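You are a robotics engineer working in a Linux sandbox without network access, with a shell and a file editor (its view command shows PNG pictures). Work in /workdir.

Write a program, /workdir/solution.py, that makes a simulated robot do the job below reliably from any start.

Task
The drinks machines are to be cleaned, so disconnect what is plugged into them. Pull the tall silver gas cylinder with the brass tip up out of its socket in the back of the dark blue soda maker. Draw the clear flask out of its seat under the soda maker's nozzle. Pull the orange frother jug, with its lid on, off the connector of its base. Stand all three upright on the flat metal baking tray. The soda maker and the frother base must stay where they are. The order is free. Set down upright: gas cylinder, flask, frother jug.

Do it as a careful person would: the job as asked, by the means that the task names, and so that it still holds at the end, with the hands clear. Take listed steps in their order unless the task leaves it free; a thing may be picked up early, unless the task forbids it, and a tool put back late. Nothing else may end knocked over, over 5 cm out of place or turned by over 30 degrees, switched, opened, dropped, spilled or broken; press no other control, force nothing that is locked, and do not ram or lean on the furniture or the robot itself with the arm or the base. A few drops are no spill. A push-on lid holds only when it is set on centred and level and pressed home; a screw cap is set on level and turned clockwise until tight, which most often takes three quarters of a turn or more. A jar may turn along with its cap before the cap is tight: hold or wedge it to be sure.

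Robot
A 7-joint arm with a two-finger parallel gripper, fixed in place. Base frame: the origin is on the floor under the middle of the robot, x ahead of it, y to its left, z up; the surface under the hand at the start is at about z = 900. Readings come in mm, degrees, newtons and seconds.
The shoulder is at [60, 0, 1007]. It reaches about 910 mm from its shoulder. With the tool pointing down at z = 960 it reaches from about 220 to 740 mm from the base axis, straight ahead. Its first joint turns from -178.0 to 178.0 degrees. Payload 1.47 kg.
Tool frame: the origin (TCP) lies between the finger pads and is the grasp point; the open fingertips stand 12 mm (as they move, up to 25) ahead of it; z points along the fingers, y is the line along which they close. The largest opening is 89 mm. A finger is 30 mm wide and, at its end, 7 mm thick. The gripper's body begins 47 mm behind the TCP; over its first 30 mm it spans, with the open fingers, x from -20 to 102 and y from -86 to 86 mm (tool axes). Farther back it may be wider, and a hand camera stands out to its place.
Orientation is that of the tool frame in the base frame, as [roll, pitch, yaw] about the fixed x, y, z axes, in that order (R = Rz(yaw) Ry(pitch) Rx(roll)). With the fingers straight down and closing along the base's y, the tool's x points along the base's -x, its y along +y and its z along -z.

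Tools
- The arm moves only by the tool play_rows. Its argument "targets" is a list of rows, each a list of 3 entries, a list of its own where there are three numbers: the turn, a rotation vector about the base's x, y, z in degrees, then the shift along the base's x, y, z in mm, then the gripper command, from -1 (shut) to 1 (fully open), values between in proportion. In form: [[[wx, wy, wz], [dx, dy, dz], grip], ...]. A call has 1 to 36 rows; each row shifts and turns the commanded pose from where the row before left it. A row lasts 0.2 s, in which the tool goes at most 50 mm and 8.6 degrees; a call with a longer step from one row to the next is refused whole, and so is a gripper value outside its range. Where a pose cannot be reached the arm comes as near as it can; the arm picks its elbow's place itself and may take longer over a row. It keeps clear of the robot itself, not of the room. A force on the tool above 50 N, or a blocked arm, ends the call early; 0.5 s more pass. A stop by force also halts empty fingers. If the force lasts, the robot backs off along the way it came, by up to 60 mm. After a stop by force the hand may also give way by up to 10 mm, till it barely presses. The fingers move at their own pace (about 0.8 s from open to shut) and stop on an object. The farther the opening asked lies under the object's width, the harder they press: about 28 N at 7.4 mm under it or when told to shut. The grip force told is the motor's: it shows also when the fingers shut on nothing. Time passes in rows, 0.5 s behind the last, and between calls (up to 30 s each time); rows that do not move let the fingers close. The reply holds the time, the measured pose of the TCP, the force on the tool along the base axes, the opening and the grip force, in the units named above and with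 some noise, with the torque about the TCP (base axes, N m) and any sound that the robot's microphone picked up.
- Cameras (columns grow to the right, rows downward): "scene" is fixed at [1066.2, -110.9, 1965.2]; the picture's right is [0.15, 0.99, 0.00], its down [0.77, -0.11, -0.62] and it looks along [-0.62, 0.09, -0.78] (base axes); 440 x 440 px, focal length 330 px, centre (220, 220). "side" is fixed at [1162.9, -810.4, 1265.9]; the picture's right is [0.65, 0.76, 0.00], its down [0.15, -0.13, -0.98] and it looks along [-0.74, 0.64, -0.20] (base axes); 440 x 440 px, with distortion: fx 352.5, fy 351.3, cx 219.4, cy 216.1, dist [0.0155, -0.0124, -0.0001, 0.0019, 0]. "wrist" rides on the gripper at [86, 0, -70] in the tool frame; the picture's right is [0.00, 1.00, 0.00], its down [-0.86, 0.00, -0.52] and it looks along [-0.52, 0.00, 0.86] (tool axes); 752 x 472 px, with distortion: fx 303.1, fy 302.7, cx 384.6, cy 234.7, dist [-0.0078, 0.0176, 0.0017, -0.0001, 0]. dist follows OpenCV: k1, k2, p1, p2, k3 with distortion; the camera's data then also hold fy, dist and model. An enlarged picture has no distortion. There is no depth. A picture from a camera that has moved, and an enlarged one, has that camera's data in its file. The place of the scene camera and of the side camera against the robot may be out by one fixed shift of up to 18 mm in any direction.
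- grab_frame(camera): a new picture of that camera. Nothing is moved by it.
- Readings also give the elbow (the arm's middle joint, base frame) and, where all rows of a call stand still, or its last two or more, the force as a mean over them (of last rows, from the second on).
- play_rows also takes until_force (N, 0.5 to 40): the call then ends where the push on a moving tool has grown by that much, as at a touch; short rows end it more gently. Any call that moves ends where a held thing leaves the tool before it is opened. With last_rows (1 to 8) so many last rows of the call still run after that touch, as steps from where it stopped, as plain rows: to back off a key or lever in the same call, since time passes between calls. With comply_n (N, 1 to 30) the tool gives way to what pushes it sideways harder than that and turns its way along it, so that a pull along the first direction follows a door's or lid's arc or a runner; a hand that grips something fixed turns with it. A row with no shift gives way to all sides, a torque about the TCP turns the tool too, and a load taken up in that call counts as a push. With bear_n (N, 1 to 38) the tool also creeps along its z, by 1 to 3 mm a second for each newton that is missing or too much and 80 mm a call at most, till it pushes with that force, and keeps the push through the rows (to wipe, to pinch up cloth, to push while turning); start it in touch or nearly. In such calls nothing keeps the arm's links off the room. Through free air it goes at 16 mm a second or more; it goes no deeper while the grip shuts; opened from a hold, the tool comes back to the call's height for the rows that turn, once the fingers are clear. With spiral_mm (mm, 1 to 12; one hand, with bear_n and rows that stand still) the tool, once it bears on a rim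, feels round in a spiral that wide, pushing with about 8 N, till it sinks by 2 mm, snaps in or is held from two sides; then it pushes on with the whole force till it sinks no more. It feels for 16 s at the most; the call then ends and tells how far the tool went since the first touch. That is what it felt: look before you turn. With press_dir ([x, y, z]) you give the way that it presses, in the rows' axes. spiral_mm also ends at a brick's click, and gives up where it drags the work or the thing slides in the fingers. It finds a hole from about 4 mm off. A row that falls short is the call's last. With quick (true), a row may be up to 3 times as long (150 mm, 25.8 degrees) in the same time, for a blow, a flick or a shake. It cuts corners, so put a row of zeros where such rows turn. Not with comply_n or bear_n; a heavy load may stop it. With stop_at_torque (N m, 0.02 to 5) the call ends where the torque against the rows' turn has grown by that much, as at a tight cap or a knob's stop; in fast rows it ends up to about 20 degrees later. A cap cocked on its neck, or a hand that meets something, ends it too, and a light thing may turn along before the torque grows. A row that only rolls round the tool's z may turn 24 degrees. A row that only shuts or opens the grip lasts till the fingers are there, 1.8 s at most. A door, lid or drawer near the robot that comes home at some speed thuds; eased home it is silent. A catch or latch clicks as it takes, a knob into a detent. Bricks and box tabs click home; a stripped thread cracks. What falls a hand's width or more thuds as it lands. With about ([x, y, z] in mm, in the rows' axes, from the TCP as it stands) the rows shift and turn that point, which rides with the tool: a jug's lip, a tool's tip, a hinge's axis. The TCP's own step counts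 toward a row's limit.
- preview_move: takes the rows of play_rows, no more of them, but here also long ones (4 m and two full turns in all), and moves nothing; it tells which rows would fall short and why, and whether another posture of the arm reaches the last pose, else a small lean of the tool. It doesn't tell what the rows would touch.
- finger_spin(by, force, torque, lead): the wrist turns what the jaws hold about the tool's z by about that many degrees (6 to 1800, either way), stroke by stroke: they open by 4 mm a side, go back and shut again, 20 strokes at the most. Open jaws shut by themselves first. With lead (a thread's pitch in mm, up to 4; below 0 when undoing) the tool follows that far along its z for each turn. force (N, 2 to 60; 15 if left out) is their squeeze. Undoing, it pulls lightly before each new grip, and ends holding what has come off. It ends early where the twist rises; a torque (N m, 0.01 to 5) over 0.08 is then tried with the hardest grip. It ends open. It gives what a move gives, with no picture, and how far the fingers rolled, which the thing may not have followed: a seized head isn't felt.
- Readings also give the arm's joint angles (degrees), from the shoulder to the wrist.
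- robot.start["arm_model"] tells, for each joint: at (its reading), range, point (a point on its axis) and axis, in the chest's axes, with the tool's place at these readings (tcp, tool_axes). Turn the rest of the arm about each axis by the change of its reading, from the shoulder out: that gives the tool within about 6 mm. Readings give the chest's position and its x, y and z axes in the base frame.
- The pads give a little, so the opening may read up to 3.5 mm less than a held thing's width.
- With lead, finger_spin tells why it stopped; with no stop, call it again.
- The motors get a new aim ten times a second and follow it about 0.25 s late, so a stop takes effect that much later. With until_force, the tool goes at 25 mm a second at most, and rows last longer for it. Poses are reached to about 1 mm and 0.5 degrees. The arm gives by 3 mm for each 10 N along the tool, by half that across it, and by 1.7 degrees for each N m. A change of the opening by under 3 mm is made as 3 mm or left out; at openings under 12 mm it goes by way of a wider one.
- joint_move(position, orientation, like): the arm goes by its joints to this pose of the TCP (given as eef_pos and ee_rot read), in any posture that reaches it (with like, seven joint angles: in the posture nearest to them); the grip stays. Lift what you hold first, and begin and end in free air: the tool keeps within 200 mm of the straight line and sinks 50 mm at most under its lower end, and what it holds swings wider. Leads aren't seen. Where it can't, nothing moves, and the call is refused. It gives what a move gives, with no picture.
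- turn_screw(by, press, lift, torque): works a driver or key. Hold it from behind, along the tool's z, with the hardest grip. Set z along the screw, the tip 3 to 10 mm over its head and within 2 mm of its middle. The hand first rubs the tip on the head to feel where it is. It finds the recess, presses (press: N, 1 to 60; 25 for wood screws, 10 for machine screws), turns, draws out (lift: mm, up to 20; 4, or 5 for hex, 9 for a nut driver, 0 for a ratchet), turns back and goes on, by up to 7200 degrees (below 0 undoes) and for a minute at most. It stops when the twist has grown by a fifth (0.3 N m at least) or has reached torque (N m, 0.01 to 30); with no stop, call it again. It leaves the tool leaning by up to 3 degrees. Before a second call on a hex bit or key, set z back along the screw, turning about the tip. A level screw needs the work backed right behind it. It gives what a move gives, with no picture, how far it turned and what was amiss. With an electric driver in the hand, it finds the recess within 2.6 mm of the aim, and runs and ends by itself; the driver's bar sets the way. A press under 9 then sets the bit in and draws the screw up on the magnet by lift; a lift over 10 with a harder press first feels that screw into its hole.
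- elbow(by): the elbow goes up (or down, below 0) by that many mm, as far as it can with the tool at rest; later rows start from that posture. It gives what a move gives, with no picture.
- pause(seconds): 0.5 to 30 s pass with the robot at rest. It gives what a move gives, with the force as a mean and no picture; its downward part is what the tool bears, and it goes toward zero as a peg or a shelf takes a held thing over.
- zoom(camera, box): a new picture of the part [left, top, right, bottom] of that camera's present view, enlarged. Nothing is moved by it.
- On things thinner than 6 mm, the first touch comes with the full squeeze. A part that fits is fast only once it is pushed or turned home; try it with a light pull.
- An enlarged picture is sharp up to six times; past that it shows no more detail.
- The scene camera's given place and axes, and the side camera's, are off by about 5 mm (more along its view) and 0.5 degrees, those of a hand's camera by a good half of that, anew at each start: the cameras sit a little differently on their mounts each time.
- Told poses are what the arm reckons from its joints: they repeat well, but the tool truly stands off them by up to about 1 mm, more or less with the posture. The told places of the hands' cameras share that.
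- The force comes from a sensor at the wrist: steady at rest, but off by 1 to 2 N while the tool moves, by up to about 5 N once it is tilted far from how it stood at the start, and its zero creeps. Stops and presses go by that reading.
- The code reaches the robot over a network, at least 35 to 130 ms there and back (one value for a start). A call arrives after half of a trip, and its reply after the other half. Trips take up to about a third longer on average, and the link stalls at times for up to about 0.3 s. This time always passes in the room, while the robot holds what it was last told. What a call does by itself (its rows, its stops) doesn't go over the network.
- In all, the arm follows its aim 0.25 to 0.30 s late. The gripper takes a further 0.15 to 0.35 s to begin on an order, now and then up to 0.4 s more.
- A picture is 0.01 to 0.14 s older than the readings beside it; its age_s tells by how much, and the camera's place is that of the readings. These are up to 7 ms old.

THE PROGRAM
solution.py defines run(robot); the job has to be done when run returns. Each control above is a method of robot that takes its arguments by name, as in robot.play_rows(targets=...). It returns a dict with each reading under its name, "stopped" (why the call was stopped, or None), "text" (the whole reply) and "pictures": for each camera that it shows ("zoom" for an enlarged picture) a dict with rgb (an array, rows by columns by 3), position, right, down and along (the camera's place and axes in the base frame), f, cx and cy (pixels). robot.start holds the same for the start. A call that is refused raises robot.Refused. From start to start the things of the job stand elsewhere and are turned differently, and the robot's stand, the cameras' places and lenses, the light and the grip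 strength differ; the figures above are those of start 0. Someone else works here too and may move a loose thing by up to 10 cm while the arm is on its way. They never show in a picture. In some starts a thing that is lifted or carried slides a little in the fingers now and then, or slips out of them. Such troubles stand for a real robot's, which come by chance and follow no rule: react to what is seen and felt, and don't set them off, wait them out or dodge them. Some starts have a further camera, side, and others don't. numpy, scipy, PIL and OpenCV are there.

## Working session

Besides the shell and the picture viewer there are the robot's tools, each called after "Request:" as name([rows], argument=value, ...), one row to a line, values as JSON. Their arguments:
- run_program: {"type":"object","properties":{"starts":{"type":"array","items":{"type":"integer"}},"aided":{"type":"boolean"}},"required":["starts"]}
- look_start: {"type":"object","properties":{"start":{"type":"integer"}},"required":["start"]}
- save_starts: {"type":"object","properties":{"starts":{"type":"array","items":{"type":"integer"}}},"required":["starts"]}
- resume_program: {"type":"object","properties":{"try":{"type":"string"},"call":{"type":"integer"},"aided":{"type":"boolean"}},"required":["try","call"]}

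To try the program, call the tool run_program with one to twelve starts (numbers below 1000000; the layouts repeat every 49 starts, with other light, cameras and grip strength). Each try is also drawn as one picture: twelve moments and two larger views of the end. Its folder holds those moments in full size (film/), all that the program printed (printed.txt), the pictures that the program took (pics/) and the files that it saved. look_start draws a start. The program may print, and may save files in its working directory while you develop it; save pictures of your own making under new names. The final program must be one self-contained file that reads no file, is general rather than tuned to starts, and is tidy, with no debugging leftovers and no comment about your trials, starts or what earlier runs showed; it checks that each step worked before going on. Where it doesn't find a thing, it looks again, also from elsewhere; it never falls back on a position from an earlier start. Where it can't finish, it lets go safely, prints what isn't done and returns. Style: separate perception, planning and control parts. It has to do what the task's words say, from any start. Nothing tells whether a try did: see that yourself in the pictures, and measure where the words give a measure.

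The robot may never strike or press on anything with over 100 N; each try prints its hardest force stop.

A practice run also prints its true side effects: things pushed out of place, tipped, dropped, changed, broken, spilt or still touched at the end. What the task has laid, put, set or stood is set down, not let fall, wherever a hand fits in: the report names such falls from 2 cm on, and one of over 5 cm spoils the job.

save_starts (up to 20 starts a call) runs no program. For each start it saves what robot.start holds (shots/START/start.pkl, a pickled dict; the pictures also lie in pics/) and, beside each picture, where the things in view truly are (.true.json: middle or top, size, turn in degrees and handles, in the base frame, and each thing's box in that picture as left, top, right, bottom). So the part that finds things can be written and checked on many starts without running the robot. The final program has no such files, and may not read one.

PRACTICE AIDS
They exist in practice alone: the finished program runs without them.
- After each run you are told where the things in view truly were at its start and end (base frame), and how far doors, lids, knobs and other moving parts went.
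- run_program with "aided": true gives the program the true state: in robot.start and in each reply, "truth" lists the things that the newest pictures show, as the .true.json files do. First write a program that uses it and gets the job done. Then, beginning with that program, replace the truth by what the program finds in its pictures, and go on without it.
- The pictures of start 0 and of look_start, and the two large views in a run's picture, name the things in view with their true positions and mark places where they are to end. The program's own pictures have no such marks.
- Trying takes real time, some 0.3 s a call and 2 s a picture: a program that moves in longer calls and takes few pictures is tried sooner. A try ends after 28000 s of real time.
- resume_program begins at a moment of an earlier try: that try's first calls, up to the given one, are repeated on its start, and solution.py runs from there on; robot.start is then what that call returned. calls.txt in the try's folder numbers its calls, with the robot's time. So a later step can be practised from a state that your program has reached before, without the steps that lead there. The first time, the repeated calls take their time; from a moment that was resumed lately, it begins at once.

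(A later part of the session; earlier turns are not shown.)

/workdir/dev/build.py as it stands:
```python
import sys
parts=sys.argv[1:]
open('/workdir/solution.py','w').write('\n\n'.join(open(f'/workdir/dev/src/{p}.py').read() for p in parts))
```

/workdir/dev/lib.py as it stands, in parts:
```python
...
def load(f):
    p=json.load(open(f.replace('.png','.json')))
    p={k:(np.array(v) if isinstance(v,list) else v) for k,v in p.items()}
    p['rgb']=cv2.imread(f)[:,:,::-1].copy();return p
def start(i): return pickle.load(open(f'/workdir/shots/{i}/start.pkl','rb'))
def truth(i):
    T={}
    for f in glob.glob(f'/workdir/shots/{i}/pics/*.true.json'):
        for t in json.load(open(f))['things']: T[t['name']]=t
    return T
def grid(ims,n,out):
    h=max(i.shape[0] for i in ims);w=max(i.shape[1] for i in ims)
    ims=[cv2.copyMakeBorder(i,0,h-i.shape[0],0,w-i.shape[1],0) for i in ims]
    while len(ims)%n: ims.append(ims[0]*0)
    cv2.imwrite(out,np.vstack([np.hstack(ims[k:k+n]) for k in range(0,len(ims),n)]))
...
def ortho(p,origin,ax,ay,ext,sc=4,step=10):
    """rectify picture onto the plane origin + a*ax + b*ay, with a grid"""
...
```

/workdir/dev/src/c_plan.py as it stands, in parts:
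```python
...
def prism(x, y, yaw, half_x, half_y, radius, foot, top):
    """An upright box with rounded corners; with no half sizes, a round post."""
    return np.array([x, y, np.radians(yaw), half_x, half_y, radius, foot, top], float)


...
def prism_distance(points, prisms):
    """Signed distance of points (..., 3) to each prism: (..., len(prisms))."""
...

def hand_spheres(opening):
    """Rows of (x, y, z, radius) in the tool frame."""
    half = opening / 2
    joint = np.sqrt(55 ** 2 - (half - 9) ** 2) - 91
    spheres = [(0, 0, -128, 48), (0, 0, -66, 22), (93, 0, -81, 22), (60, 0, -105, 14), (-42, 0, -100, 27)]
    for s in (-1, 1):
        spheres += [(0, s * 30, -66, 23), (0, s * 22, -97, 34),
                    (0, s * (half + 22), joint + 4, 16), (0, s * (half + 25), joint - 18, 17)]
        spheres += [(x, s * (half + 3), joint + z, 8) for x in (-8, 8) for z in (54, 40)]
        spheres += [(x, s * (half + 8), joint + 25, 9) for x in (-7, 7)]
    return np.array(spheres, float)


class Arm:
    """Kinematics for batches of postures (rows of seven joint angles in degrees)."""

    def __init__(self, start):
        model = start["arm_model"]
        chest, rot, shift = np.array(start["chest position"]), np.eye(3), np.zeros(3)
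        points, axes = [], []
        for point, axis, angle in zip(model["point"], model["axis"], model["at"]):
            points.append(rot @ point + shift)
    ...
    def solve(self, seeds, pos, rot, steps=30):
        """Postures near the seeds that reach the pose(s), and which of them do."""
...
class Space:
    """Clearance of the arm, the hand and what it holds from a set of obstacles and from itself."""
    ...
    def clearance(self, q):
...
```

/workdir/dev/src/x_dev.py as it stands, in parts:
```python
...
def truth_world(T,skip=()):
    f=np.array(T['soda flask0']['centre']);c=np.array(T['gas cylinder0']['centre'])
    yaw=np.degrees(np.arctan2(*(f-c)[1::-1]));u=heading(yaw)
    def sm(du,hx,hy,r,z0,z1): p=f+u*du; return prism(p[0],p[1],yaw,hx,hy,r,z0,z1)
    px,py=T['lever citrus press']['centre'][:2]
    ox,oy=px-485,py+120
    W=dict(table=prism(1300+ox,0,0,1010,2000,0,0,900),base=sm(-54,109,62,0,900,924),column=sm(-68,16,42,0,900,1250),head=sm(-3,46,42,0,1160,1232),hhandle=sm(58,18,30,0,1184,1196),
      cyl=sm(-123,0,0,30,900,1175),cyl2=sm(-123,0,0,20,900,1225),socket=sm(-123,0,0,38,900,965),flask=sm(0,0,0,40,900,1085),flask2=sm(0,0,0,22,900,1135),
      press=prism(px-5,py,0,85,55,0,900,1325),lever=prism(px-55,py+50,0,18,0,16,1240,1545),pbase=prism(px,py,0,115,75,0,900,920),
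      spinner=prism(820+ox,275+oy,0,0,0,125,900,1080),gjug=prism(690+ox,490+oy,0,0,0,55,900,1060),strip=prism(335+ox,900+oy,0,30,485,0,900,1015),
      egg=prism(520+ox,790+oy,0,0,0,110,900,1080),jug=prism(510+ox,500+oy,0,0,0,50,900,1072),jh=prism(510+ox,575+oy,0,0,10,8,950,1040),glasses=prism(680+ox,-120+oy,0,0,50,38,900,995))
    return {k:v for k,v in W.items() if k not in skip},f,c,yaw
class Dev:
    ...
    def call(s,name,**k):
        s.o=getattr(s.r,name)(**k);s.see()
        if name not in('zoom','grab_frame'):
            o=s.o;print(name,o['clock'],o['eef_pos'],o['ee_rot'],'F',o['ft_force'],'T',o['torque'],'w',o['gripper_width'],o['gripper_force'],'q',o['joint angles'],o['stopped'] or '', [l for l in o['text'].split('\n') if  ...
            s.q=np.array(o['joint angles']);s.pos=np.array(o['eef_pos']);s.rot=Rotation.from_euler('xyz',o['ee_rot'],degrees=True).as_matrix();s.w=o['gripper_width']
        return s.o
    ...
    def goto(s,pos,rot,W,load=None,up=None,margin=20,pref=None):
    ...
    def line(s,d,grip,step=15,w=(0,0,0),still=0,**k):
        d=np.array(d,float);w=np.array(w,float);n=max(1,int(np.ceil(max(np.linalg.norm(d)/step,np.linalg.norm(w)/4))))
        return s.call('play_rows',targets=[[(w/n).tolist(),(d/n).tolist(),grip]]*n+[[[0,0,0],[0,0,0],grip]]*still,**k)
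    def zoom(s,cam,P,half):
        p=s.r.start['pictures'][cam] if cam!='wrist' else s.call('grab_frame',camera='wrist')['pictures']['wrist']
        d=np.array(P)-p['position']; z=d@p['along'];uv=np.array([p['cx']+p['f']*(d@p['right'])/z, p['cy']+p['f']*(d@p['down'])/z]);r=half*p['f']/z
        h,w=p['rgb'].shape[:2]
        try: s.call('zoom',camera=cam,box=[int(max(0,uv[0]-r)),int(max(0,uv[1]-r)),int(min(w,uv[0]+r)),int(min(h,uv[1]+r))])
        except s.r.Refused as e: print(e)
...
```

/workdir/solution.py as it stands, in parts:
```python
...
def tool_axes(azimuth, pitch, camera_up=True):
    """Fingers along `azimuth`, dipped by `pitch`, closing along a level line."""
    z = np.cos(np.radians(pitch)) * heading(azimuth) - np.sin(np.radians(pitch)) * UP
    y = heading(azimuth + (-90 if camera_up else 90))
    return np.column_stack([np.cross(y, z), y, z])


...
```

Request:
run_program(starts=[4], aided=true)

```text
start 4: the program ran to its end; ended at 14 s after 15 calls; force stops 0; side effects: none; picture: runs/007_start4/film.png
truly, at the start (base frame, mm): gas cylinder middle [640.0, 326.0, 1073.0], turned -77.0 degrees; baking tray middle [570.0, -408.0, 909.0], turned -90.0 degrees; soda flask middle [521.0, 298.0, 1028.0], turned -77.0 degrees; frother jug middle [560.0, 522.0, 987.0], turned 90.0 degrees; soda maker middle [573.0, 310.0, 1075.0], turned -77.0 degrees; milk frother base middle [577.0, 500.0, 915.0], turned 90.0 degrees; citrus press lever middle [472.0, -71.0, 1428.0], turned to -0.0 degrees (shut 0.0, open 105.0); citrus press ram middle [550.0, -120.0, 1209.0], slid to -0.0 (shut 0.0, open 85.0); lever citrus press middle [535.0, -120.0, 1095.0], turned 90.0 degrees
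truly, at the end (base frame, mm): gas cylinder middle [640.0, 326.0, 1073.0], turned -77.0 degrees; baking tray middle [570.0, -408.0, 909.0], turned -90.0 degrees; soda flask middle [521.0, 298.0, 1028.0], turned -77.0 degrees; frother jug middle [560.0, 522.0, 987.0], turned 90.0 degrees; soda maker middle [573.0, 310.0, 1075.0], turned -77.0 degrees; milk frother base middle [577.0, 500.0, 915.0], turned 90.0 degrees; gas key middle [521.0, 298.0, 1228.0], slid to -0.0 (shut 0.0, open 3.0); soda maker head middle [524.0, 298.0, 1197.0], slid to 0.4 (shut 0.0, open 30.0); citrus press ram middle [550.0, -120.0, 1209.0], slid to -0.0 (shut 0.0, open 85.0); lever citrus press middle [535.0, -120.0, 1095.0], turned 90.0 degrees; citrus press lever middle [472.0, -71.0, 1428.0], turned to -0.0 degrees (shut 0.0, open 105.0); lettuce heart leaf middle [640.0, 85.0, 911.0], turned 90.0 degrees; salad plate middle [670.0, 85.0, 910.0], turned 90.0 degrees; lettuce heart leaf middle [700.0, 85.0, 912.0], turned 90.0 degrees
truly, parts that move: citrus press lever turns from 0 (shut) to 105 (open) degrees: -0 at the start, -0 to -0 on the way, -0 at the end; citrus press ram slides from 0 (shut) to 85 (open) mm: -0 at the start, -0 to -0 on the way, -0 at the end; gas key slides from 0 (shut) to 3 (open) mm: -0 at the start, -0 to -0 on the way, -0 at the end; soda maker head slides from 0 (shut) to 30 (open) mm: 0.4 at the start, 0.4 to 0.4 on the way, 0.4 at the end
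plan 0.12 margin 20.0 3
   want [ -9.4 -20.9  -0.8  65.2  10.3 103.2  93.4]
joint_move 2.0 [384.5, -13.6, 1434.9] [-147.4, 9.5, -95.6] F [0.0, 0.2, -0.3] T [-0.03, -0.03, -0.02] w 88.8 0.1 q [-10.5, -20.9, -0.4, 65.2, 11.0, 103.3, 93.1]  
   want [ -1.7 -17.4   9.3  71.    8.4  97.4  56.7]
joint_move 3.6 [428.9, 103.0, 1386.7] [-153.1, -12.0, -48.3] F [0.1, -0.1, -0.4] T [0.01, -0.04, 0.01] w 88.8 0.1 q [1.0, -17.5, 7.7, 71.5, 7.5, 96.9, 57.1]  
   want [ -4.8 -22.7  15.2  99.4   6.  102.6  10.7]
joint_move 5.3 [380.1, 100.3, 1200.0] [-179.9, 0.1, 0.2] F [-0.1, 0.3, 0.1] T [-0.03, -0.02, 0.01] w 88.8 0.0 q [-3.7, -22.6, 14.5, 99.3, 5.7, 102.6, 10.8]  
play_rows 7.2 [379.8, 100.1, 1200.0] [-179.9, 0.1, 0.1] F [-0.1, 0.2, 0.1] T [-0.02, -0.02, 0.0] w 62.2 0.0 q [-3.7, -22.6, 14.4, 99.3, 5.8, 102.7, 10.8]  
play_rows 8.9 [379.8, 100.1, 1200.0] [-179.9, 0.1, 0.1] F [0.0, 0.1, 0.0] T [-0.02, -0.01, 0.0] w 44.8 0.0 q [-3.7, -22.6, 14.4, 99.3, 5.8, 102.7, 10.8]  
play_rows 10.9 [379.8, 100.1, 1200.0] [-179.9, 0.1, 0.1] F [-0.1, 0.1, 0.0] T [-0.02, -0.02, 0.0] w 18.1 0.1 q [-3.7, -22.6, 14.4, 99.3, 5.8, 102.7, 10.8]  
plan 0.0 margin 20.0 1
   want [-10.1 -23.4  18.8  99.3   7.5 102.8 -81.1]
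joint_move 13.8 [380.4, 100.4, 1200.0] [180.0, 0.1, 90.0] F [0.1, 0.2, 0.0] T [-0.02, 0.01, 0.0] w 18.1 0.0 q [-10.6, -23.3, 19.2, 99.2, 7.6, 102.9, -81.2]
```

View /workdir/dev/m1.png

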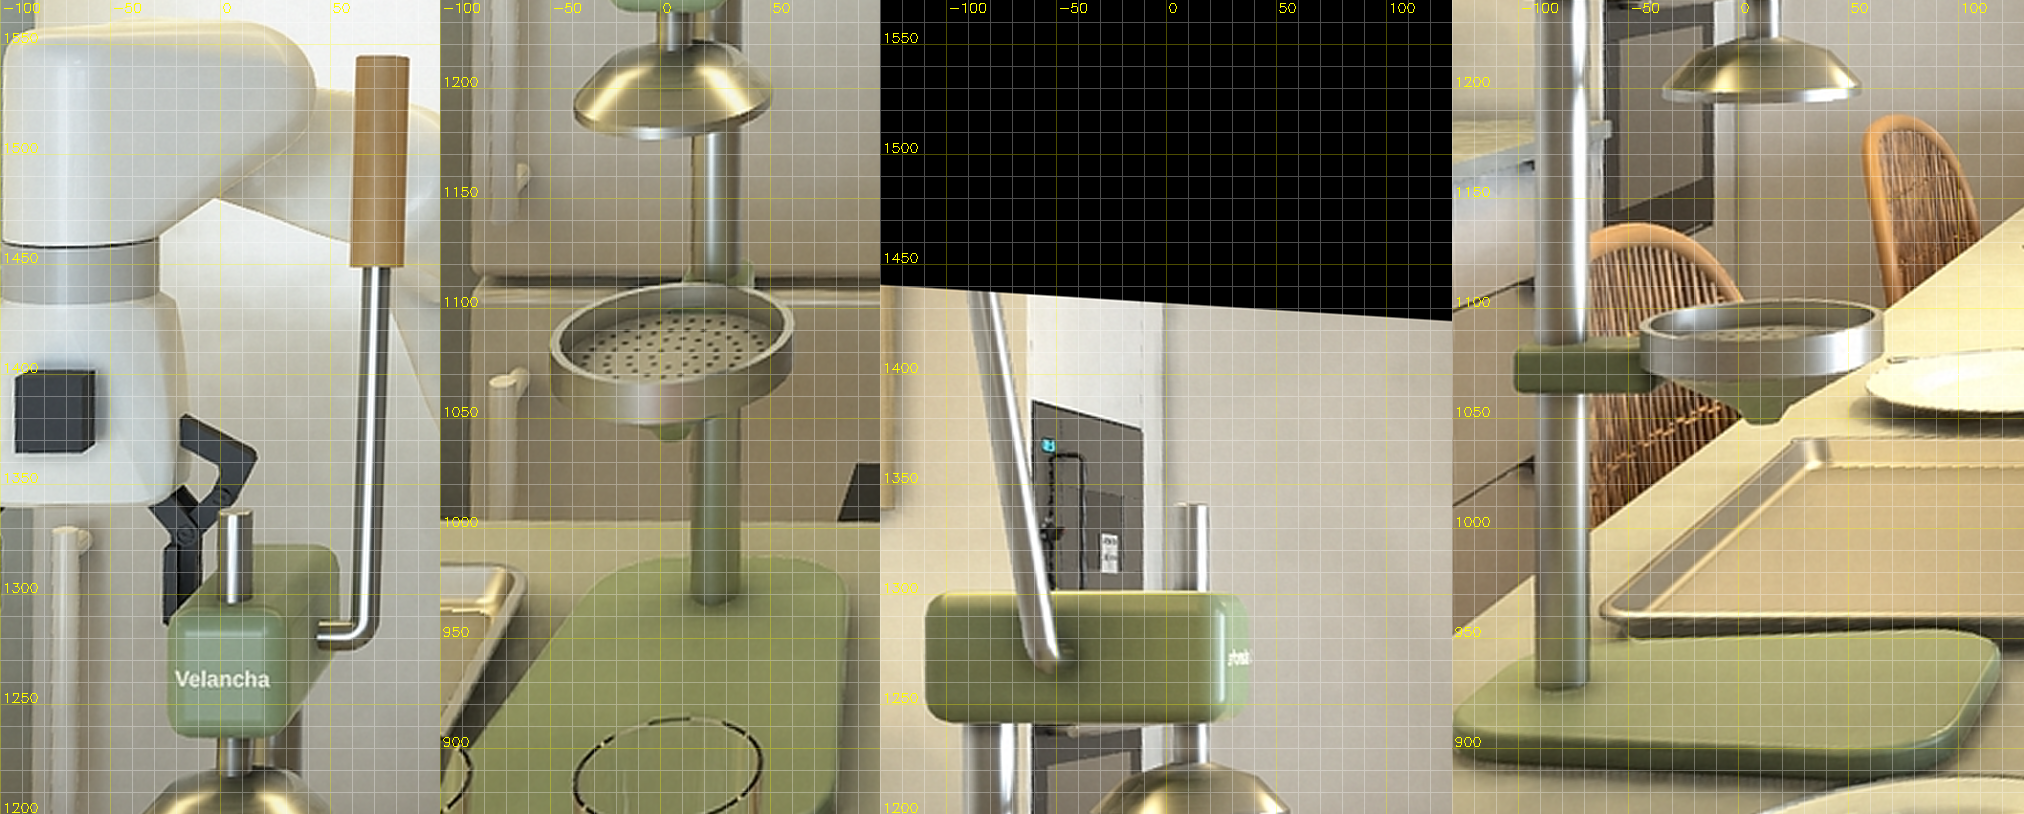

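```bash
cd /workdir; python3 - <<'E'
import sys; sys.path.insert(0,'/workdir/dev')
from lib import *
d='/workdir/runs/007_start4'
f=sorted(glob.glob(d+'/pics/*zoom.png'));log=json.load(open(d+'/log.json'))
ims=[]
for k in [0,1,2,3,4]:
    pos,R,w=log[k];R=np.array(R)
    ims.append(ortho(load(f[k]),pos,R[:,1] if k<4 else R[:,0],-R[:,2],(-100,115,-45,170),2.6))
ims.append(cv2.resize(cv2.imread(sorted(glob.glob(d+'/pics/*wrist.png'))[-1]),(559,351)))
grid(ims,3,'/workdir/dev/m1.png');print([l[2] for l in log],load(f[0])['position'])
E
```

```text
[88.8, 62.2, 44.8, 18.1, 18.1] [1487.2   20.2 1473.3]
```

View /workdir/dev/m1.png

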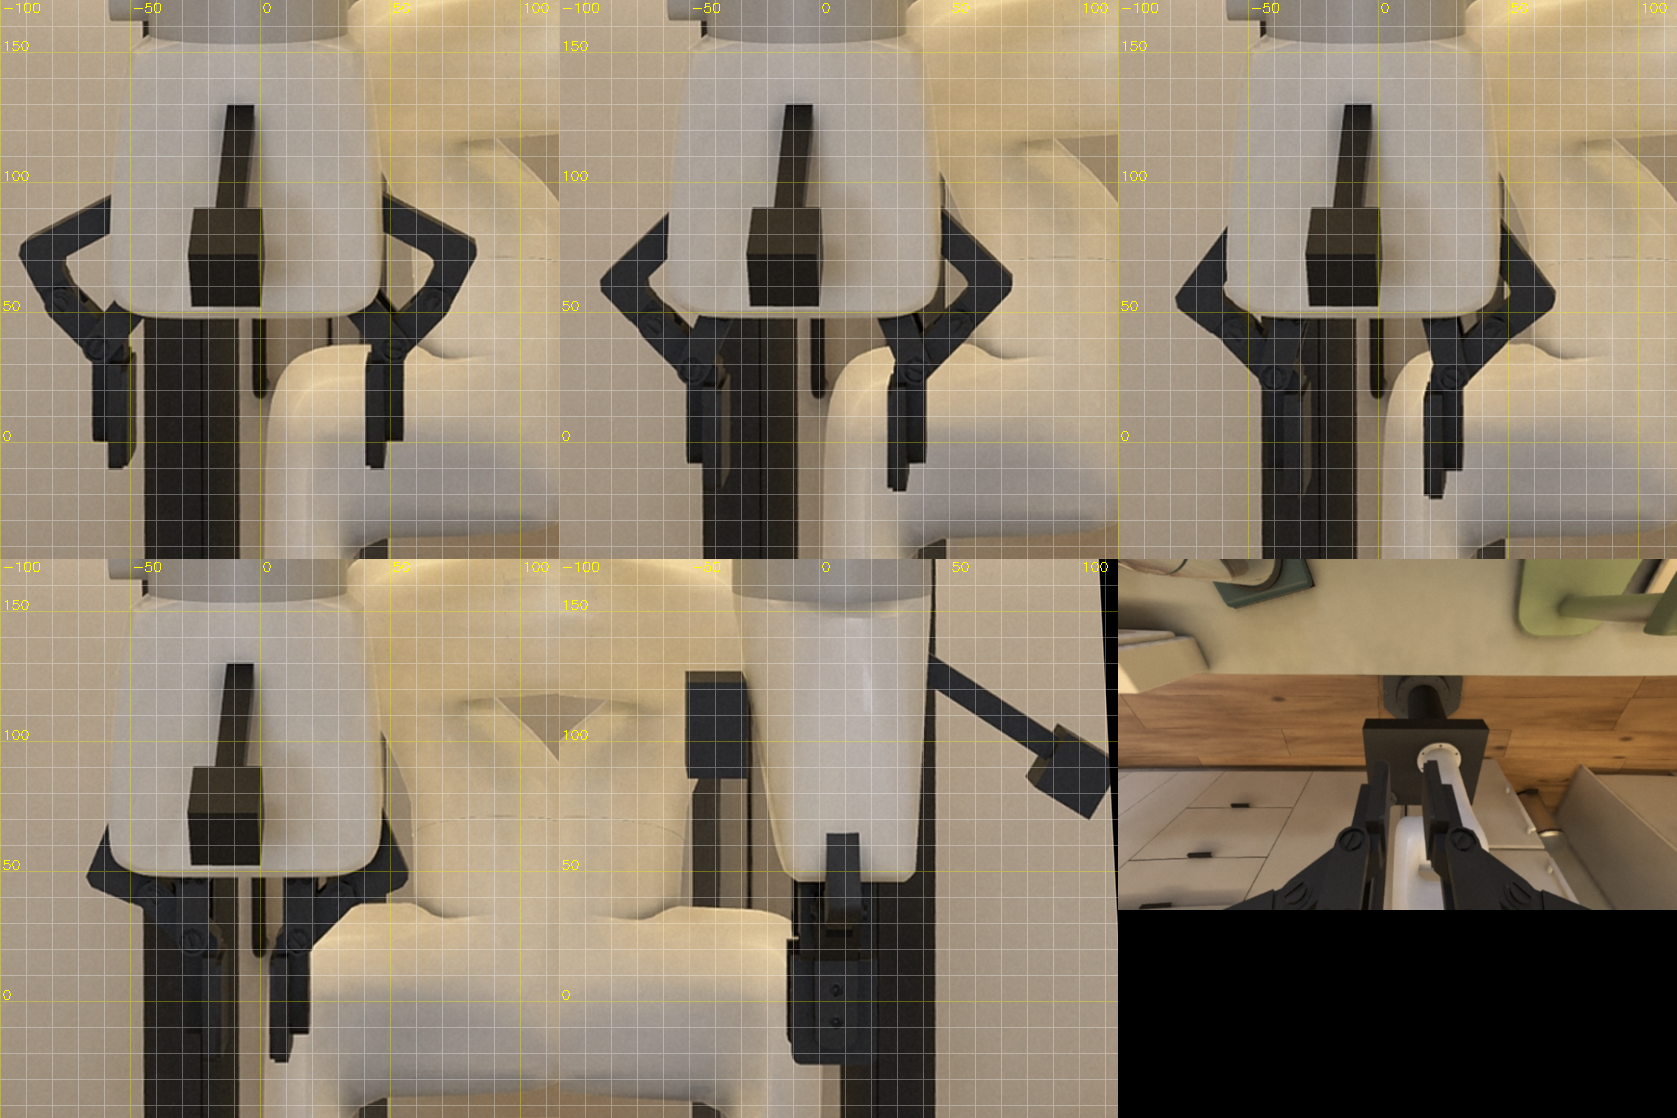

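```bash
cd /workdir; python3 - <<'E'
s=open('dev/src/c_plan.py').read()
a=s.index('def hand_spheres');b=s.index('class Arm:')
s=s[:a]+'''def hand_spheres(opening):
    """Rows of (x, y, z, radius) in the tool frame: palm, camera, the box opposite it, and the fingers."""
    half = opening / 2
    swing = np.arcsin((half - 9) / 55)
    joint, bend = 55 * np.cos(swing) - 91, np.arcsin(35.5 / 55) - swing
    knuckle = (35 + 42.5 * np.cos(bend) - 20 * np.sin(bend), 42.5 * np.sin(bend) + 20 * np.cos(bend) - 91)
    spheres = [(0, 0, -88, 30), (91, 0, -86, 22), (70, 0, -103, 11), (50, 0, -116, 11), (0, -45, -170, 14)]
    for s in (-1, 1):
        spheres += [(0, s * 26, -88, 30), (0, s * 12, -128, 40), (-44, s * 7, -96, 17), (-44, s * 7, -114, 17)]
        spheres += [(x, s * y, -59, 15) for x in (-10, 10) for y in (13, 38)]
        spheres += [(x, s * (half + 3.5), joint + 56, 4.5) for x in (-11, 0, 11)]
        spheres += [(x, s * (half + 7), joint + z, 7.5) for x in (-9, 9) for z in (43, 27)]
        spheres += [(0, s * (half + 11), joint + 13, 11), (0, s * (half + 26), joint, 11), (0, s * knuckle[0], knuckle[1], 12)]
    return np.array(spheres, float)


'''+s[b:]
open('dev/src/c_plan.py','w').write(s)
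s=open('dev/src/x_dev.py').read()
a=s.index("    W=dict(");b=s.index("    return {k:v")
s=s[:a]+'''    W=dict(table=prism(1300+ox,0,0,1010,2000,0,0,900),base=sm(-54,109,62,0,900,924),column=sm(-68,10,30,5,900,1250),head=sm(-4,41,31,7,1172,1232),nozzle=sm(0,0,0,25,1166,1180),hhandle=sm(55,10,20,12,1185,1195),
      cyl=sm(-123,0,0,30,900,1168),cyl2=sm(-123,0,0,21,900,1186),cyl3=sm(-123,0,0,12,900,1225),socket=sm(-123,0,0,38,900,961),flask=sm(0,0,0,40,900,1075),flask2=sm(0,0,0,31,900,1098),flask3=sm(0,0,0,21,900,1135),
      phead=prism(px-30,py,0,72,26,0,1228,1292),pram=prism(px+15,py,0,0,0,10,1200,1332),pcone=prism(px+15,py,0,0,0,56,1040,1215),pcol=prism(px-70,py,0,12,0,16,900,1240),
      lever=prism(px-44,py+48,0,9,0,9,1250,1350),lever2=prism(px-57,py+50,0,7,0,8,1350,1440),lever3=prism(px-70,py+50,0,8,0,13,1435,1540),pbase=prism(px,py,0,115,75,0,900,920),
      spinner=prism(820+ox,275+oy,0,0,0,125,900,1080),gjug=prism(680+ox,483+oy,0,10,0,55,900,1050),strip=prism(335+ox,900+oy,0,30,485,0,900,1013),plug=prism(385+ox,610+oy,0,25,25,0,900,990),
      egg=prism(520+ox,770+oy,0,0,0,100,900,1060),jug=prism(510+ox,500+oy,0,0,0,47,900,1053),knob=prism(510+ox,500+oy,0,0,0,11,900,1072),jbase=prism(510+ox,500+oy,0,0,0,58,900,930),
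      jh=prism(510+ox,581+oy,0,0,0,6,954,1036),jh2=prism(510+ox,560+oy,0,0,16,6,1026,1038),jh3=prism(510+ox,560+oy,0,0,16,6,954,966),glasses=prism(680+ox,-120+oy,0,0,50,38,900,995))
'''+s[b:]
open('dev/src/x_dev.py','w').write(s)
E
python3 dev/build.py a_head c_plan x_dev x_1; cat > dev/feas.py <<'E'
import sys,time; sys.path.insert(0,'/workdir/dev');sys.path.insert(0,'/workdir')
import lib, solution as S, numpy as np
from solution import *
arm=Arm(lib.start(4));rng=np.random.default_rng(0)
def world(i):
    T=lib.truth(i);T['soda flask0']=T['soda flask'];T['gas cylinder0']=T['gas cylinder']
    return truth_world(T)
def hand_clear(pos,rot,w,W):
    h=hand_spheres(w);return (prism_distance(h[:,:3]@rot.T+pos,list(W.values())).min(1)-h[:,3]).min()
def best(pos,rot,W,w,n=40):
    q,ok=arm.solve(rng.uniform(arm.low,arm.high,(n,7)),pos,rot,40);q=q[ok]
    if not len(q): return None
    sp=Space(arm,W.values(),w);sp.moving&=sp.links<7
    return sp.clearance(q).max()
if __name__=='__main__':
    W,f,c,yaw=world(10)
    print('start clear',[round(float(Space(arm,world(i)[0].values(),89).clearance(lib.start(i)['joint angles'])[0])) for i in range(30) if i!=23])
    bar=np.array([*W['jh'][:2],0])
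    for dl in (8,14):
      for z in (998,1004):
        print('jug delta',dl,'z',z)
        for p in (20,25,30,35,40):
            o=''
            for az in (-20,-10,-5,0,5,10):
                R=tool_axes(az,p);pos=bar+[0,0,z]-R[:,2]*dl
                b=best(pos,R,W,28)
                o+=f'{az}:{hand_clear(pos,R,28,W):5.1f}/{"--" if b is None else round(float(b))}  '
            print('  ',p,o)
    W,f,c,yaw=world(26)
    W={k:W[k] for k in ['base','column','head','nozzle','hhandle','cyl','cyl2','cyl3','table']}
    for up in (True,False):
        print('flask camera up',up)
        for p in (0,5,10,15,20):
            o=''
            for rel in (0,20,40,50,60,70,80,90):
                R=tool_axes(yaw+180+rel,p,up);pos=np.array([*f[:2],1126])-R[:,2]*8
                o+=f'{rel}:{hand_clear(pos,R,62,W):5.1f}/{hand_clear(pos+[0,0,11],R,42,W):5.1f}  '
            print('  ',p,o)
E
python3 dev/feas.py
```

```text
start clear [32, 22, 71, 43, 65, 38, 98, 8, 37, 102, 63, 55, 25, 31, -1, 5, 62, -8, 67, 29, 39, -7, 69, 65, 12, 99, 7, 9, -7]
jug delta 8 z 998
   20 -20:-14.8/--  -10:-14.8/--  -5:-14.8/2  0:-14.8/2  5: -9.8/2  10:-13.0/2  
   25 -20: -4.9/--  -10: -4.9/--  -5: -4.9/16  0: -4.9/16  5: -8.1/16  10:-14.7/16  
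   30 -20:  4.9/--  -10:  2.7/--  -5:  1.9/30  0: -3.7/30  5:-10.2/30  10:-16.8/30  
   35 -20:  5.4/--  -10:  5.0/--  -5:  0.2/--  0: -6.2/43  5:-12.6/43  10:-19.1/43  
   40 -20:  5.2/--  -10:  3.5/--  -5: -2.7/--  0: -9.0/55  5:-15.3/55  10:-21.7/56  
jug delta 8 z 1004
   20 -20: -8.8/--  -10: -8.8/--  -5: -8.8/8  0: -8.8/8  5: -6.4/8  10:-13.0/8  
   25 -20:  1.1/--  -10: -0.2/--  -5: -1.1/22  0: -1.6/22  5: -8.1/22  10:-14.7/22  
   30 -20:  4.8/--  -10:  2.2/--  -5:  0.9/36  0: -3.7/36  5:-10.2/36  10:-16.8/36  
   35 -20:  3.2/--  -10:  0.5/--  -5: -0.8/--  0: -6.2/49  5:-12.6/49  10:-19.1/49  
   40 -20:  1.6/--  -10: -1.1/--  -5: -2.7/--  0: -9.0/61  5:-15.3/61  10:-21.7/61  
jug delta 14 z 998
   20 -20:-12.7/--  -10:-12.7/--  -5:-12.7/4  0:-12.7/4  5: -8.5/4  10: -8.0/4  
   25 -20: -2.4/--  -10: -5.8/--  -5: -6.7/19  0: -6.6/19  5: -6.7/19  10: -9.9/19  
   30 -20:  3.8/--  -10: -0.1/--  -5: -0.8/33  0: -0.7/33  5: -5.5/33  10:-12.2/33  
   35 -20:  7.1/--  -10:  6.0/--  -5:  4.6/46  0: -1.7/46  5: -8.3/46  10:-14.9/46  
   40 -20:  6.4/--  -10:  3.8/--  -5:  1.5/--  0: -4.8/59  5:-11.3/59  10:-17.8/59  
jug delta 14 z 1004
   20 -20: -6.7/--  -10: -6.7/--  -5: -7.4/10  0: -7.3/10  5: -7.4/10  10: -8.0/10  
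   25 -20: -0.1/--  -10: -4.6/--  -5: -5.5/25  0: -5.4/25  5: -5.5/25  10: -9.9/25  
   30 -20:  3.5/--  -10:  3.1/--  -5:  3.1/39  0:  1.1/39  5: -5.5/39  10:-12.2/39  
   35 -20:  3.2/--  -10:  3.0/--  -5:  2.2/--  0: -1.7/52  5: -8.3/52  10:-14.9/52  
   40 -20:  3.0/--  -10:  2.0/--  -5:  0.3/--  0: -4.8/65  5:-11.3/65  10:-17.8/65  
flask camera up True
   0 0:  5.8/ 12.7  20:  4.2/ 12.7  40: 14.4/ 12.7  50: 17.3/ 12.7  60: 14.9/ 12.7  70: 11.7/ 12.7  80:  9.0/ 12.7  90:  0.9/  2.9  
   5 0:  9.1/ 12.6  20:  8.5/  8.6  40:  8.4/  8.7  50: 10.1/  7.6  60: 14.5/  8.7  70: 11.4/ 12.3  80:  8.9/ 12.6  90:  0.9/  2.7  
   10 0: 10.8/  5.9  20:  6.1/  3.2  40: -0.5/  2.1  50:  1.4/  2.0  60:  6.5/  3.2  70: 11.1/  7.5  80:  8.8/ 10.1  90:  0.8/  2.3  
   15 0:  2.1/ -2.0  20: -1.8/ -3.4  40: -8.5/ -1.0  50: -6.3/ -3.5  60: -0.8/ -2.1  70:  3.9/  2.8  80:  6.9/  5.7  90:  0.6/  1.6  
   20 0: -4.4/ -9.9  20: -6.8/-11.5  40:-10.2/ -8.3  50: -9.0/ -8.6  60: -5.6/ -6.9  70: -2.4/ -1.2  80: -0.3/  1.8  90: -0.3/  0.7  
flask camera up False
   0 0: 13.9/ 10.3  20: 11.5/  7.6  40: 19.9/ 12.7  50: 17.3/ 12.7  60: 14.9/ 12.7  70: 11.7/ 12.7  80:  9.0/ 12.7  90:  0.9/  2.9  
   5 0:  6.6/  5.8  20:  4.0/  3.0  40: 13.5/  9.3  50: 16.7/  7.6  60: 14.5/  8.7  70: 11.4/ 12.3  80:  8.9/ 12.6  90:  0.9/  2.7  
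   10 0:  0.8/  1.1  20: -1.9/ -1.5  40:  8.6/  4.2  50: 11.6/  2.0  60: 12.4/  3.2  70: 11.1/  7.5  80:  8.8/ 10.1  90:  0.8/  2.3  
   15 0: -4.9/ -2.0  20: -7.5/ -3.4  40:  3.8/ -0.6  50:  5.7/ -3.5  60:  6.5/ -2.1  70:  9.8/  2.8  80:  8.6/  5.7  90:  0.6/  1.6  
   20 0: -7.3/ -9.9  20: -8.5/-11.5  40:  0.4/ -8.3  50: -0.1/ -8.6  60:  0.7/ -6.9  70:  4.2/ -1.2  80:  6.5/  1.8  90: -0.3/  0.7  
```

```bash
cd /workdir; cat > dev/src/x_1.py <<'E'
def G(w): return w/89*2-1
def show(d,*names):
    d.call('grab_frame',camera='scene')
    for n in names:
        t=d.T.get(n)
        if t: print('      ',n,t['centre'],t['yaw'],t['tilt'],t['size'])
def run(robot):
    d=Dev(robot);W,f,c,yaw=truth_world(d.T)
    bar=np.array([*W['jh'][:2],1000]);j=np.array([*W['jug'][:2],1000])
    R=tool_axes(-15,33);pos=bar-R[:,2]*10
    d.line([0,0,0],G(28))
    d.goto(pos-R[:,2]*70,R,W)
    d.call('grab_frame',camera='wrist')
    d.line(R[:,2]*70,G(28),until_force=8)
    d.call('grab_frame',camera='wrist');d.zoom('side',bar,100);d.zoom('scene',bar,100)
    d.line([0,0,0],-1,still=3)
    show(d,'frother jug','milk frother base')
    for k in range(14):
        d.line([0,0,2],-1,still=2)
        if k%3==2: show(d,'frother jug','milk frother base')
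    d.line([0,0,40],-1,still=2);show(d,'frother jug','milk frother base');d.zoom('side',bar,140);d.call('grab_frame',camera='wrist')
    d.call('pause',seconds=20);show(d,'frother jug','milk frother base');d.zoom('side',bar,140);d.call('grab_frame',camera='wrist')
E
python3 dev/build.py a_head c_plan x_dev x_1
```

```text
(no output)
```

Request:
run_program(starts=[6], aided=true)

```text
start 6: the program ran to its end; ended at 53 s after 36 calls; force stops 0; side effects: frother jug is still touched; picture: runs/008_start6/film.png
truly, at the start (base frame, mm): gas cylinder middle [536.0, 294.0, 1073.0], turned -85.0 degrees; baking tray middle [520.0, -408.0, 909.0], turned -90.0 degrees; soda flask middle [413.0, 283.0, 1028.0], turned -85.0 degrees; frother jug middle [510.0, 522.0, 987.0], turned 90.0 degrees; soda maker middle [467.0, 288.0, 1075.0], turned -85.0 degrees; milk frother base middle [527.0, 500.0, 915.0], turned 90.0 degrees; citrus press lever middle [422.0, -71.0, 1428.0], turned to -0.0 degrees (shut 0.0, open 105.0); citrus press ram middle [500.0, -120.0, 1209.0], slid to -0.0 (shut 0.0, open 85.0); lever citrus press middle [485.0, -120.0, 1095.0], turned 90.0 degrees
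truly, at the end (base frame, mm): gas cylinder middle [536.0, 294.0, 1073.0], turned -85.0 degrees; baking tray middle [520.0, -408.0, 909.0], turned -90.0 degrees; soda flask middle [413.0, 283.0, 1028.0], turned -85.0 degrees; frother jug middle [510.0, 522.0, 1055.0], turned 90.0 degrees; soda maker middle [467.0, 288.0, 1075.0], turned -85.0 degrees; milk frother base middle [527.0, 500.0, 915.0], turned 90.0 degrees; frother lid middle [510.0, 500.0, 1125.0], turned 90.0 degrees; milk frother base plug middle [377.0, 610.0, 962.0], turned 90.0 degrees; milk frother base cord middle [416.0, 577.0, 908.0]; frother key middle [585.0, 500.0, 923.0], slid to -0.0 (shut 0.0, open 3.0); egg boiler lid middle [520.0, 770.0, 1004.0], turned 90.0 degrees; water jug middle [671.0, 483.0, 970.0], turned 80.0 degrees; egg boiler middle [528.0, 770.0, 926.0], turned 90.0 degrees; egg water measure middle [695.0, 640.0, 938.0], turned 90.0 degrees; egg boiler switch middle [627.0, 770.0, 925.0], turned to -8.0 degrees (shut -8.0, open 8.0); soda maker head middle [416.0, 284.0, 1197.0], slid to 0.4 (shut 0.0, open 30.0)
truly, parts that move: citrus press lever turns from 0 (shut) to 105 (open) degrees: -0 at the start, -0 to -0 on the way, -0 at the end; citrus press ram slides from 0 (shut) to 85 (open) mm: -0 at the start, -0 to -0 on the way, 0 at the end; gas key slides from 0 (shut) to 3 (open) mm: -0 at the start, -0 to -0 on the way, -0 at the end; soda maker head slides from 0 (shut) to 30 (open) mm: 0.4 at the start, 0.4 to 0.4 on the way, 0.4 at the end; frother key slides from 0 (shut) to 3 (open) mm: -0 at the start, -0 to -0 on the way, -0 at the end; egg boiler switch turns from -8 (shut) to 8 (open) degrees: -8 at the start, -8 to -8 on the way, -8 at the end
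0.7 [502.1, 583.5, 1017.1] [-179.2, -56.8, -15.7] F [0.0, -0.4, -4.5] T [0.31, -0.04, 0.04] w 12.0 20.8 q [-81.3, -80.8, 84.5, 55.8, 36.9, 68.9, 62.6]  
       frother jug [510.0, 522.0, 997.0] 90.0 1 [136.0, 92.0, 125.0]
       milk frother base [527.0, 500.0, 915.0] 90.0 0 [116.0, 150.0, 29.0]
play_rows 22.0 [502.0, 583.4, 1019.4] [-179.1, -56.8, -15.7] F [0.2, -0.2, -4.0] T [0.31, 0.04, 0.01] w 12.0 21.0 q [-81.3, -80.6, 84.4, 55.8, 36.8, 68.9, 62.4]  
play_rows 23.4 [501.8, 583.5, 1022.2] [-180.0, -57.2, -14.9] F [0.3, -0.1, -3.9] T [0.31, 0.06, -0.02] w 12.0 21.4 q [-81.7, -80.5, 84.2, 54.8, 36.4, 69.6, 62.4]  
play_rows 24.6 [501.8, 584.0, 1023.9] [-180.0, -57.1, -14.9] F [-0.3, 0.2, -3.9] T [0.28, 0.01, -0.03] w 12.0 21.4 q [-82.0, -80.4, 84.2, 54.2, 36.3, 69.9, 62.4]  
       frother jug [510.0, 522.0, 1005.0] 90.0 0 [136.0, 92.0, 125.0]
       milk frother base [527.0, 500.0, 915.0] 90.0 0 [116.0, 150.0, 29.0]
play_rows 25.9 [501.8, 583.9, 1025.7] [-180.0, -57.1, -14.9] F [0.0, -0.1, -3.9] T [0.3, 0.03, -0.01] w 12.0 20.6 q [-82.0, -80.2, 84.1, 54.2, 36.3, 70.0, 62.3]  
play_rows 27.1 [501.4, 583.6, 1027.8] [-180.0, -57.1, -14.9] F [0.2, 0.1, -4.2] T [0.28, 0.0, -0.03] w 12.0 20.7 q [-82.1, -80.0, 84.1, 54.1, 36.2, 70.1, 62.2]  
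play_rows 28.4 [502.0, 584.0, 1029.9] [-180.0, -57.1, -14.9] F [0.5, -0.2, -4.2] T [0.3, 0.03, 0.0] w 12.0 21.1 q [-82.4, -79.9, 84.1, 53.5, 36.1, 70.4, 62.2]  
       frother jug [510.0, 522.0, 1011.0] 90.0 0 [136.0, 92.0, 125.0]
       milk frother base [527.0, 500.0, 915.0] 90.0 0 [116.0, 150.0, 29.0]
play_rows 29.6 [501.4, 583.7, 1031.8] [179.9, -57.1, -14.9] F [-0.2, 0.1, -3.8] T [0.3, 0.03, -0.02] w 12.0 21.1 q [-82.4, -79.7, 84.0, 53.4, 36.0, 70.6, 62.1]  
play_rows 30.9 [501.9, 584.1, 1033.8] [-180.0, -57.1, -14.9] F [0.1, -0.1, -3.7] T [0.32, 0.06, 0.0] w 12.0 20.7 q [-82.7, -79.5, 84.0, 52.9, 36.0, 70.9, 62.2]  
play_rows 32.5 [502.2, 584.2, 1074.1] [-180.0, -57.1, -14.9] F [-0.1, -0.1, -4.0] T [0.31, 0.0, 0.0] w 12.0 20.4 q [-86.7, -75.9, 83.4, 45.1, 34.7, 75.6, 61.6]  
       frother jug [510.0, 522.0, 1055.0] 90.0 0 [136.0, 92.0, 125.0]
       milk frother base [527.0, 500.0, 915.0] 90.0 0 [116.0, 150.0, 29.0]
pause 53.2 [502.0, 584.2, 1073.9] [-180.0, -57.1, -14.9] F [-0.3, -0.2, -4.3] T [0.3, -0.05, 0.02] w 12.0 20.8 q [-86.6, -75.9, 83.4, 45.1, 34.7, 75.6, 61.6]  
       frother jug [510.0, 522.0, 1055.0] 90.0 0 [136.0, 92.0, 125.0]
       milk frother base [527.0, 500.0, 915.0] 90.0 0 [116.0, 150.0, 29.0]
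```

```bash
cd /workdir; head -32 runs/008_start6/printed.txt | cut -c1-220; python3 - <<'E'
import sys; sys.path.insert(0,'/workdir/dev')
from lib import *
d='/workdir/runs/008_start6'
f=sorted(glob.glob(d+'/pics/*wrist.png'))[1:];z=sorted(glob.glob(d+'/pics/*zoom.png'))
grid([cv2.imread(x) for x in f[:2]+z[:2]+[z[-1],f[-1]]],2,'/workdir/dev/m1.png')
E
```

```text
play_rows 1.6 [239.2, -269.5, 1284.8] [180.0, 0.0, 180.0] F [-0.2, 0.0, -0.1] T [0.0, -0.04, 0.0] w 28.3 0.1 q [-55.8, -13.9, -0.4, 76.2, -0.2, 117.7, 123.7]  
plan 0.17 margin 20.0 2
   want [-77.6 -44.8  47.4  53.   12.   96.2  49.7]
joint_move 4.7 [414.2, 157.6, 1481.0] [-147.7, -56.4, -79.7] F [0.2, -0.3, 0.2] T [0.02, 0.02, 0.0] w 28.3 0.1 q [-64.1, -33.0, 62.6, 53.5, -13.8, 96.1, 61.8]  
   want [-77.  -79.3  81.8  53.5  35.6  75.7  63.9]
joint_move 6.6 [445.1, 597.5, 1043.0] [179.9, -57.2, -14.8] F [0.1, -0.1, -0.2] T [0.0, -0.04, 0.0] w 28.3 0.1 q [-76.5, -79.2, 82.3, 54.4, 34.9, 75.1, 63.9]  
play_rows 10.9 [502.0, 583.7, 1005.4] [-180.0, -57.2, -14.9] F [0.0, -0.3, -0.1] T [0.01, -0.03, 0.03] w 28.3 0.1 q [-80.8, -82.0, 84.7, 56.8, 36.9, 68.1, 62.9]  
play_rows 13.2 [502.0, 583.8, 1005.5] [-180.0, -57.2, -14.9] F [0.0, -0.2, -0.1] T [0.02, -0.02, 0.02] w 12.0 21.0 q [-80.8, -82.0, 84.7, 56.8, 36.9, 68.1, 62.9]  
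       frother jug [510.0, 522.0, 987.0] 90.0 0 [136.0, 92.0, 125.0]
       milk frother base [527.0, 500.0, 915.0] 90.0 0 [116.0, 150.0, 29.0]
play_rows 14.4 [502.0, 583.9, 1006.7] [-179.5, -57.0, -15.4] F [0.0, -0.3, -3.4] T [0.21, 0.01, 0.0] w 12.0 21.6 q [-80.8, -81.8, 84.7, 56.9, 37.1, 68.0, 62.9]  
play_rows 15.7 [501.6, 583.3, 1009.0] [-179.1, -56.8, -15.7] F [0.1, -0.4, -4.1] T [0.32, 0.02, 0.03] w 12.0 20.9 q [-80.7, -81.5, 84.7, 57.0, 37.2, 68.1, 62.8]  
play_rows 16.9 [502.6, 584.1, 1011.3] [-179.1, -56.8, -15.7] F [-0.1, -0.1, -4.3] T [0.29, -0.02, 0.01] w 12.0 21.2 q [-81.1, -81.3, 84.7, 56.3, 37.1, 68.4, 62.8]  
       frother jug [511.0, 522.0, 991.0] 90.0 1 [136.0, 92.0, 125.0]
       milk frother base [527.0, 500.0, 915.0] 90.0 0 [116.0, 150.0, 29.0]
play_rows 18.2 [502.2, 583.6, 1012.8] [-179.1, -56.8, -15.7] F [0.1, -0.5, -4.2] T [0.32, 0.01, 0.04] w 12.0 21.0 q [-81.1, -81.2, 84.6, 56.3, 37.0, 68.5, 62.7]  
play_rows 19.5 [502.3, 583.9, 1015.1] [-179.1, -56.8, -15.7] F [0.4, -0.5, -4.1] T [0.33, 0.04, 0.03] w 12.0 21.1 q [-81.3, -81.0, 84.6, 55.9, 36.9, 68.7, 62.7]  
play_rows 20.7 [502.1, 583.5, 1017.1] [-179.2, -56.8, -15.7] F [0.0, -0.4, -4.5] T [0.31, -0.04, 0.04] w 12.0 20.8 q [-81.3, -80.8, 84.5, 55.8, 36.9, 68.9, 62.6]  
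       frother jug [510.0, 522.0, 997.0] 90.0 1 [136.0, 92.0, 125.0]
       milk frother base [527.0, 500.0, 915.0] 90.0 0 [116.0, 150.0, 29.0]
play_rows 22.0 [502.0, 583.4, 1019.4] [-179.1, -56.8, -15.7] F [0.2, -0.2, -4.0] T [0.31, 0.04, 0.01] w 12.0 21.0 q [-81.3, -80.6, 84.4, 55.8, 36.8, 68.9, 62.4]  
play_rows 23.4 [501.8, 583.5, 1022.2] [-180.0, -57.2, -14.9] F [0.3, -0.1, -3.9] T [0.31, 0.06, -0.02] w 12.0 21.4 q [-81.7, -80.5, 84.2, 54.8, 36.4, 69.6, 62.4]  
play_rows 24.6 [501.8, 584.0, 1023.9] [-180.0, -57.1, -14.9] F [-0.3, 0.2, -3.9] T [0.28, 0.01, -0.03] w 12.0 21.4 q [-82.0, -80.4, 84.2, 54.2, 36.3, 69.9, 62.4]  
       frother jug [510.0, 522.0, 1005.0] 90.0 0 [136.0, 92.0, 125.0]
       milk frother base [527.0, 500.0, 915.0] 90.0 0 [116.0, 150.0, 29.0]
play_rows 25.9 [501.8, 583.9, 1025.7] [-180.0, -57.1, -14.9] F [0.0, -0.1, -3.9] T [0.3, 0.03, -0.01] w 12.0 20.6 q [-82.0, -80.2, 84.1, 54.2, 36.3, 70.0, 62.3]  
play_rows 27.1 [501.4, 583.6, 1027.8] [-180.0, -57.1, -14.9] F [0.2, 0.1, -4.2] T [0.28, 0.0, -0.03] w 12.0 20.7 q [-82.1, -80.0, 84.1, 54.1, 36.2, 70.1, 62.2]  
play_rows 28.4 [502.0, 584.0, 1029.9] [-180.0, -57.1, -14.9] F [0.5, -0.2, -4.2] T [0.3, 0.03, 0.0] w 12.0 21.1 q [-82.4, -79.9, 84.1, 53.5, 36.1, 70.4, 62.2]  
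       frother jug [510.0, 522.0, 1011.0] 90.0 0 [136.0, 92.0, 125.0]
       milk frother base [527.0, 500.0, 915.0] 90.0 0 [116.0, 150.0, 29.0]
play_rows 29.6 [501.4, 583.7, 1031.8] [179.9, -57.1, -14.9] F [-0.2, 0.1, -3.8] T [0.3, 0.03, -0.02] w 12.0 21.1 q [-82.4, -79.7, 84.0, 53.4, 36.0, 70.6, 62.1]  
play_rows 30.9 [501.9, 584.1, 1033.8] [-180.0, -57.1, -14.9] F [0.1, -0.1, -3.7] T [0.32, 0.06, 0.0] w 12.0 20.7 q [-82.7, -79.5, 84.0, 52.9, 36.0, 70.9, 62.2]  
```

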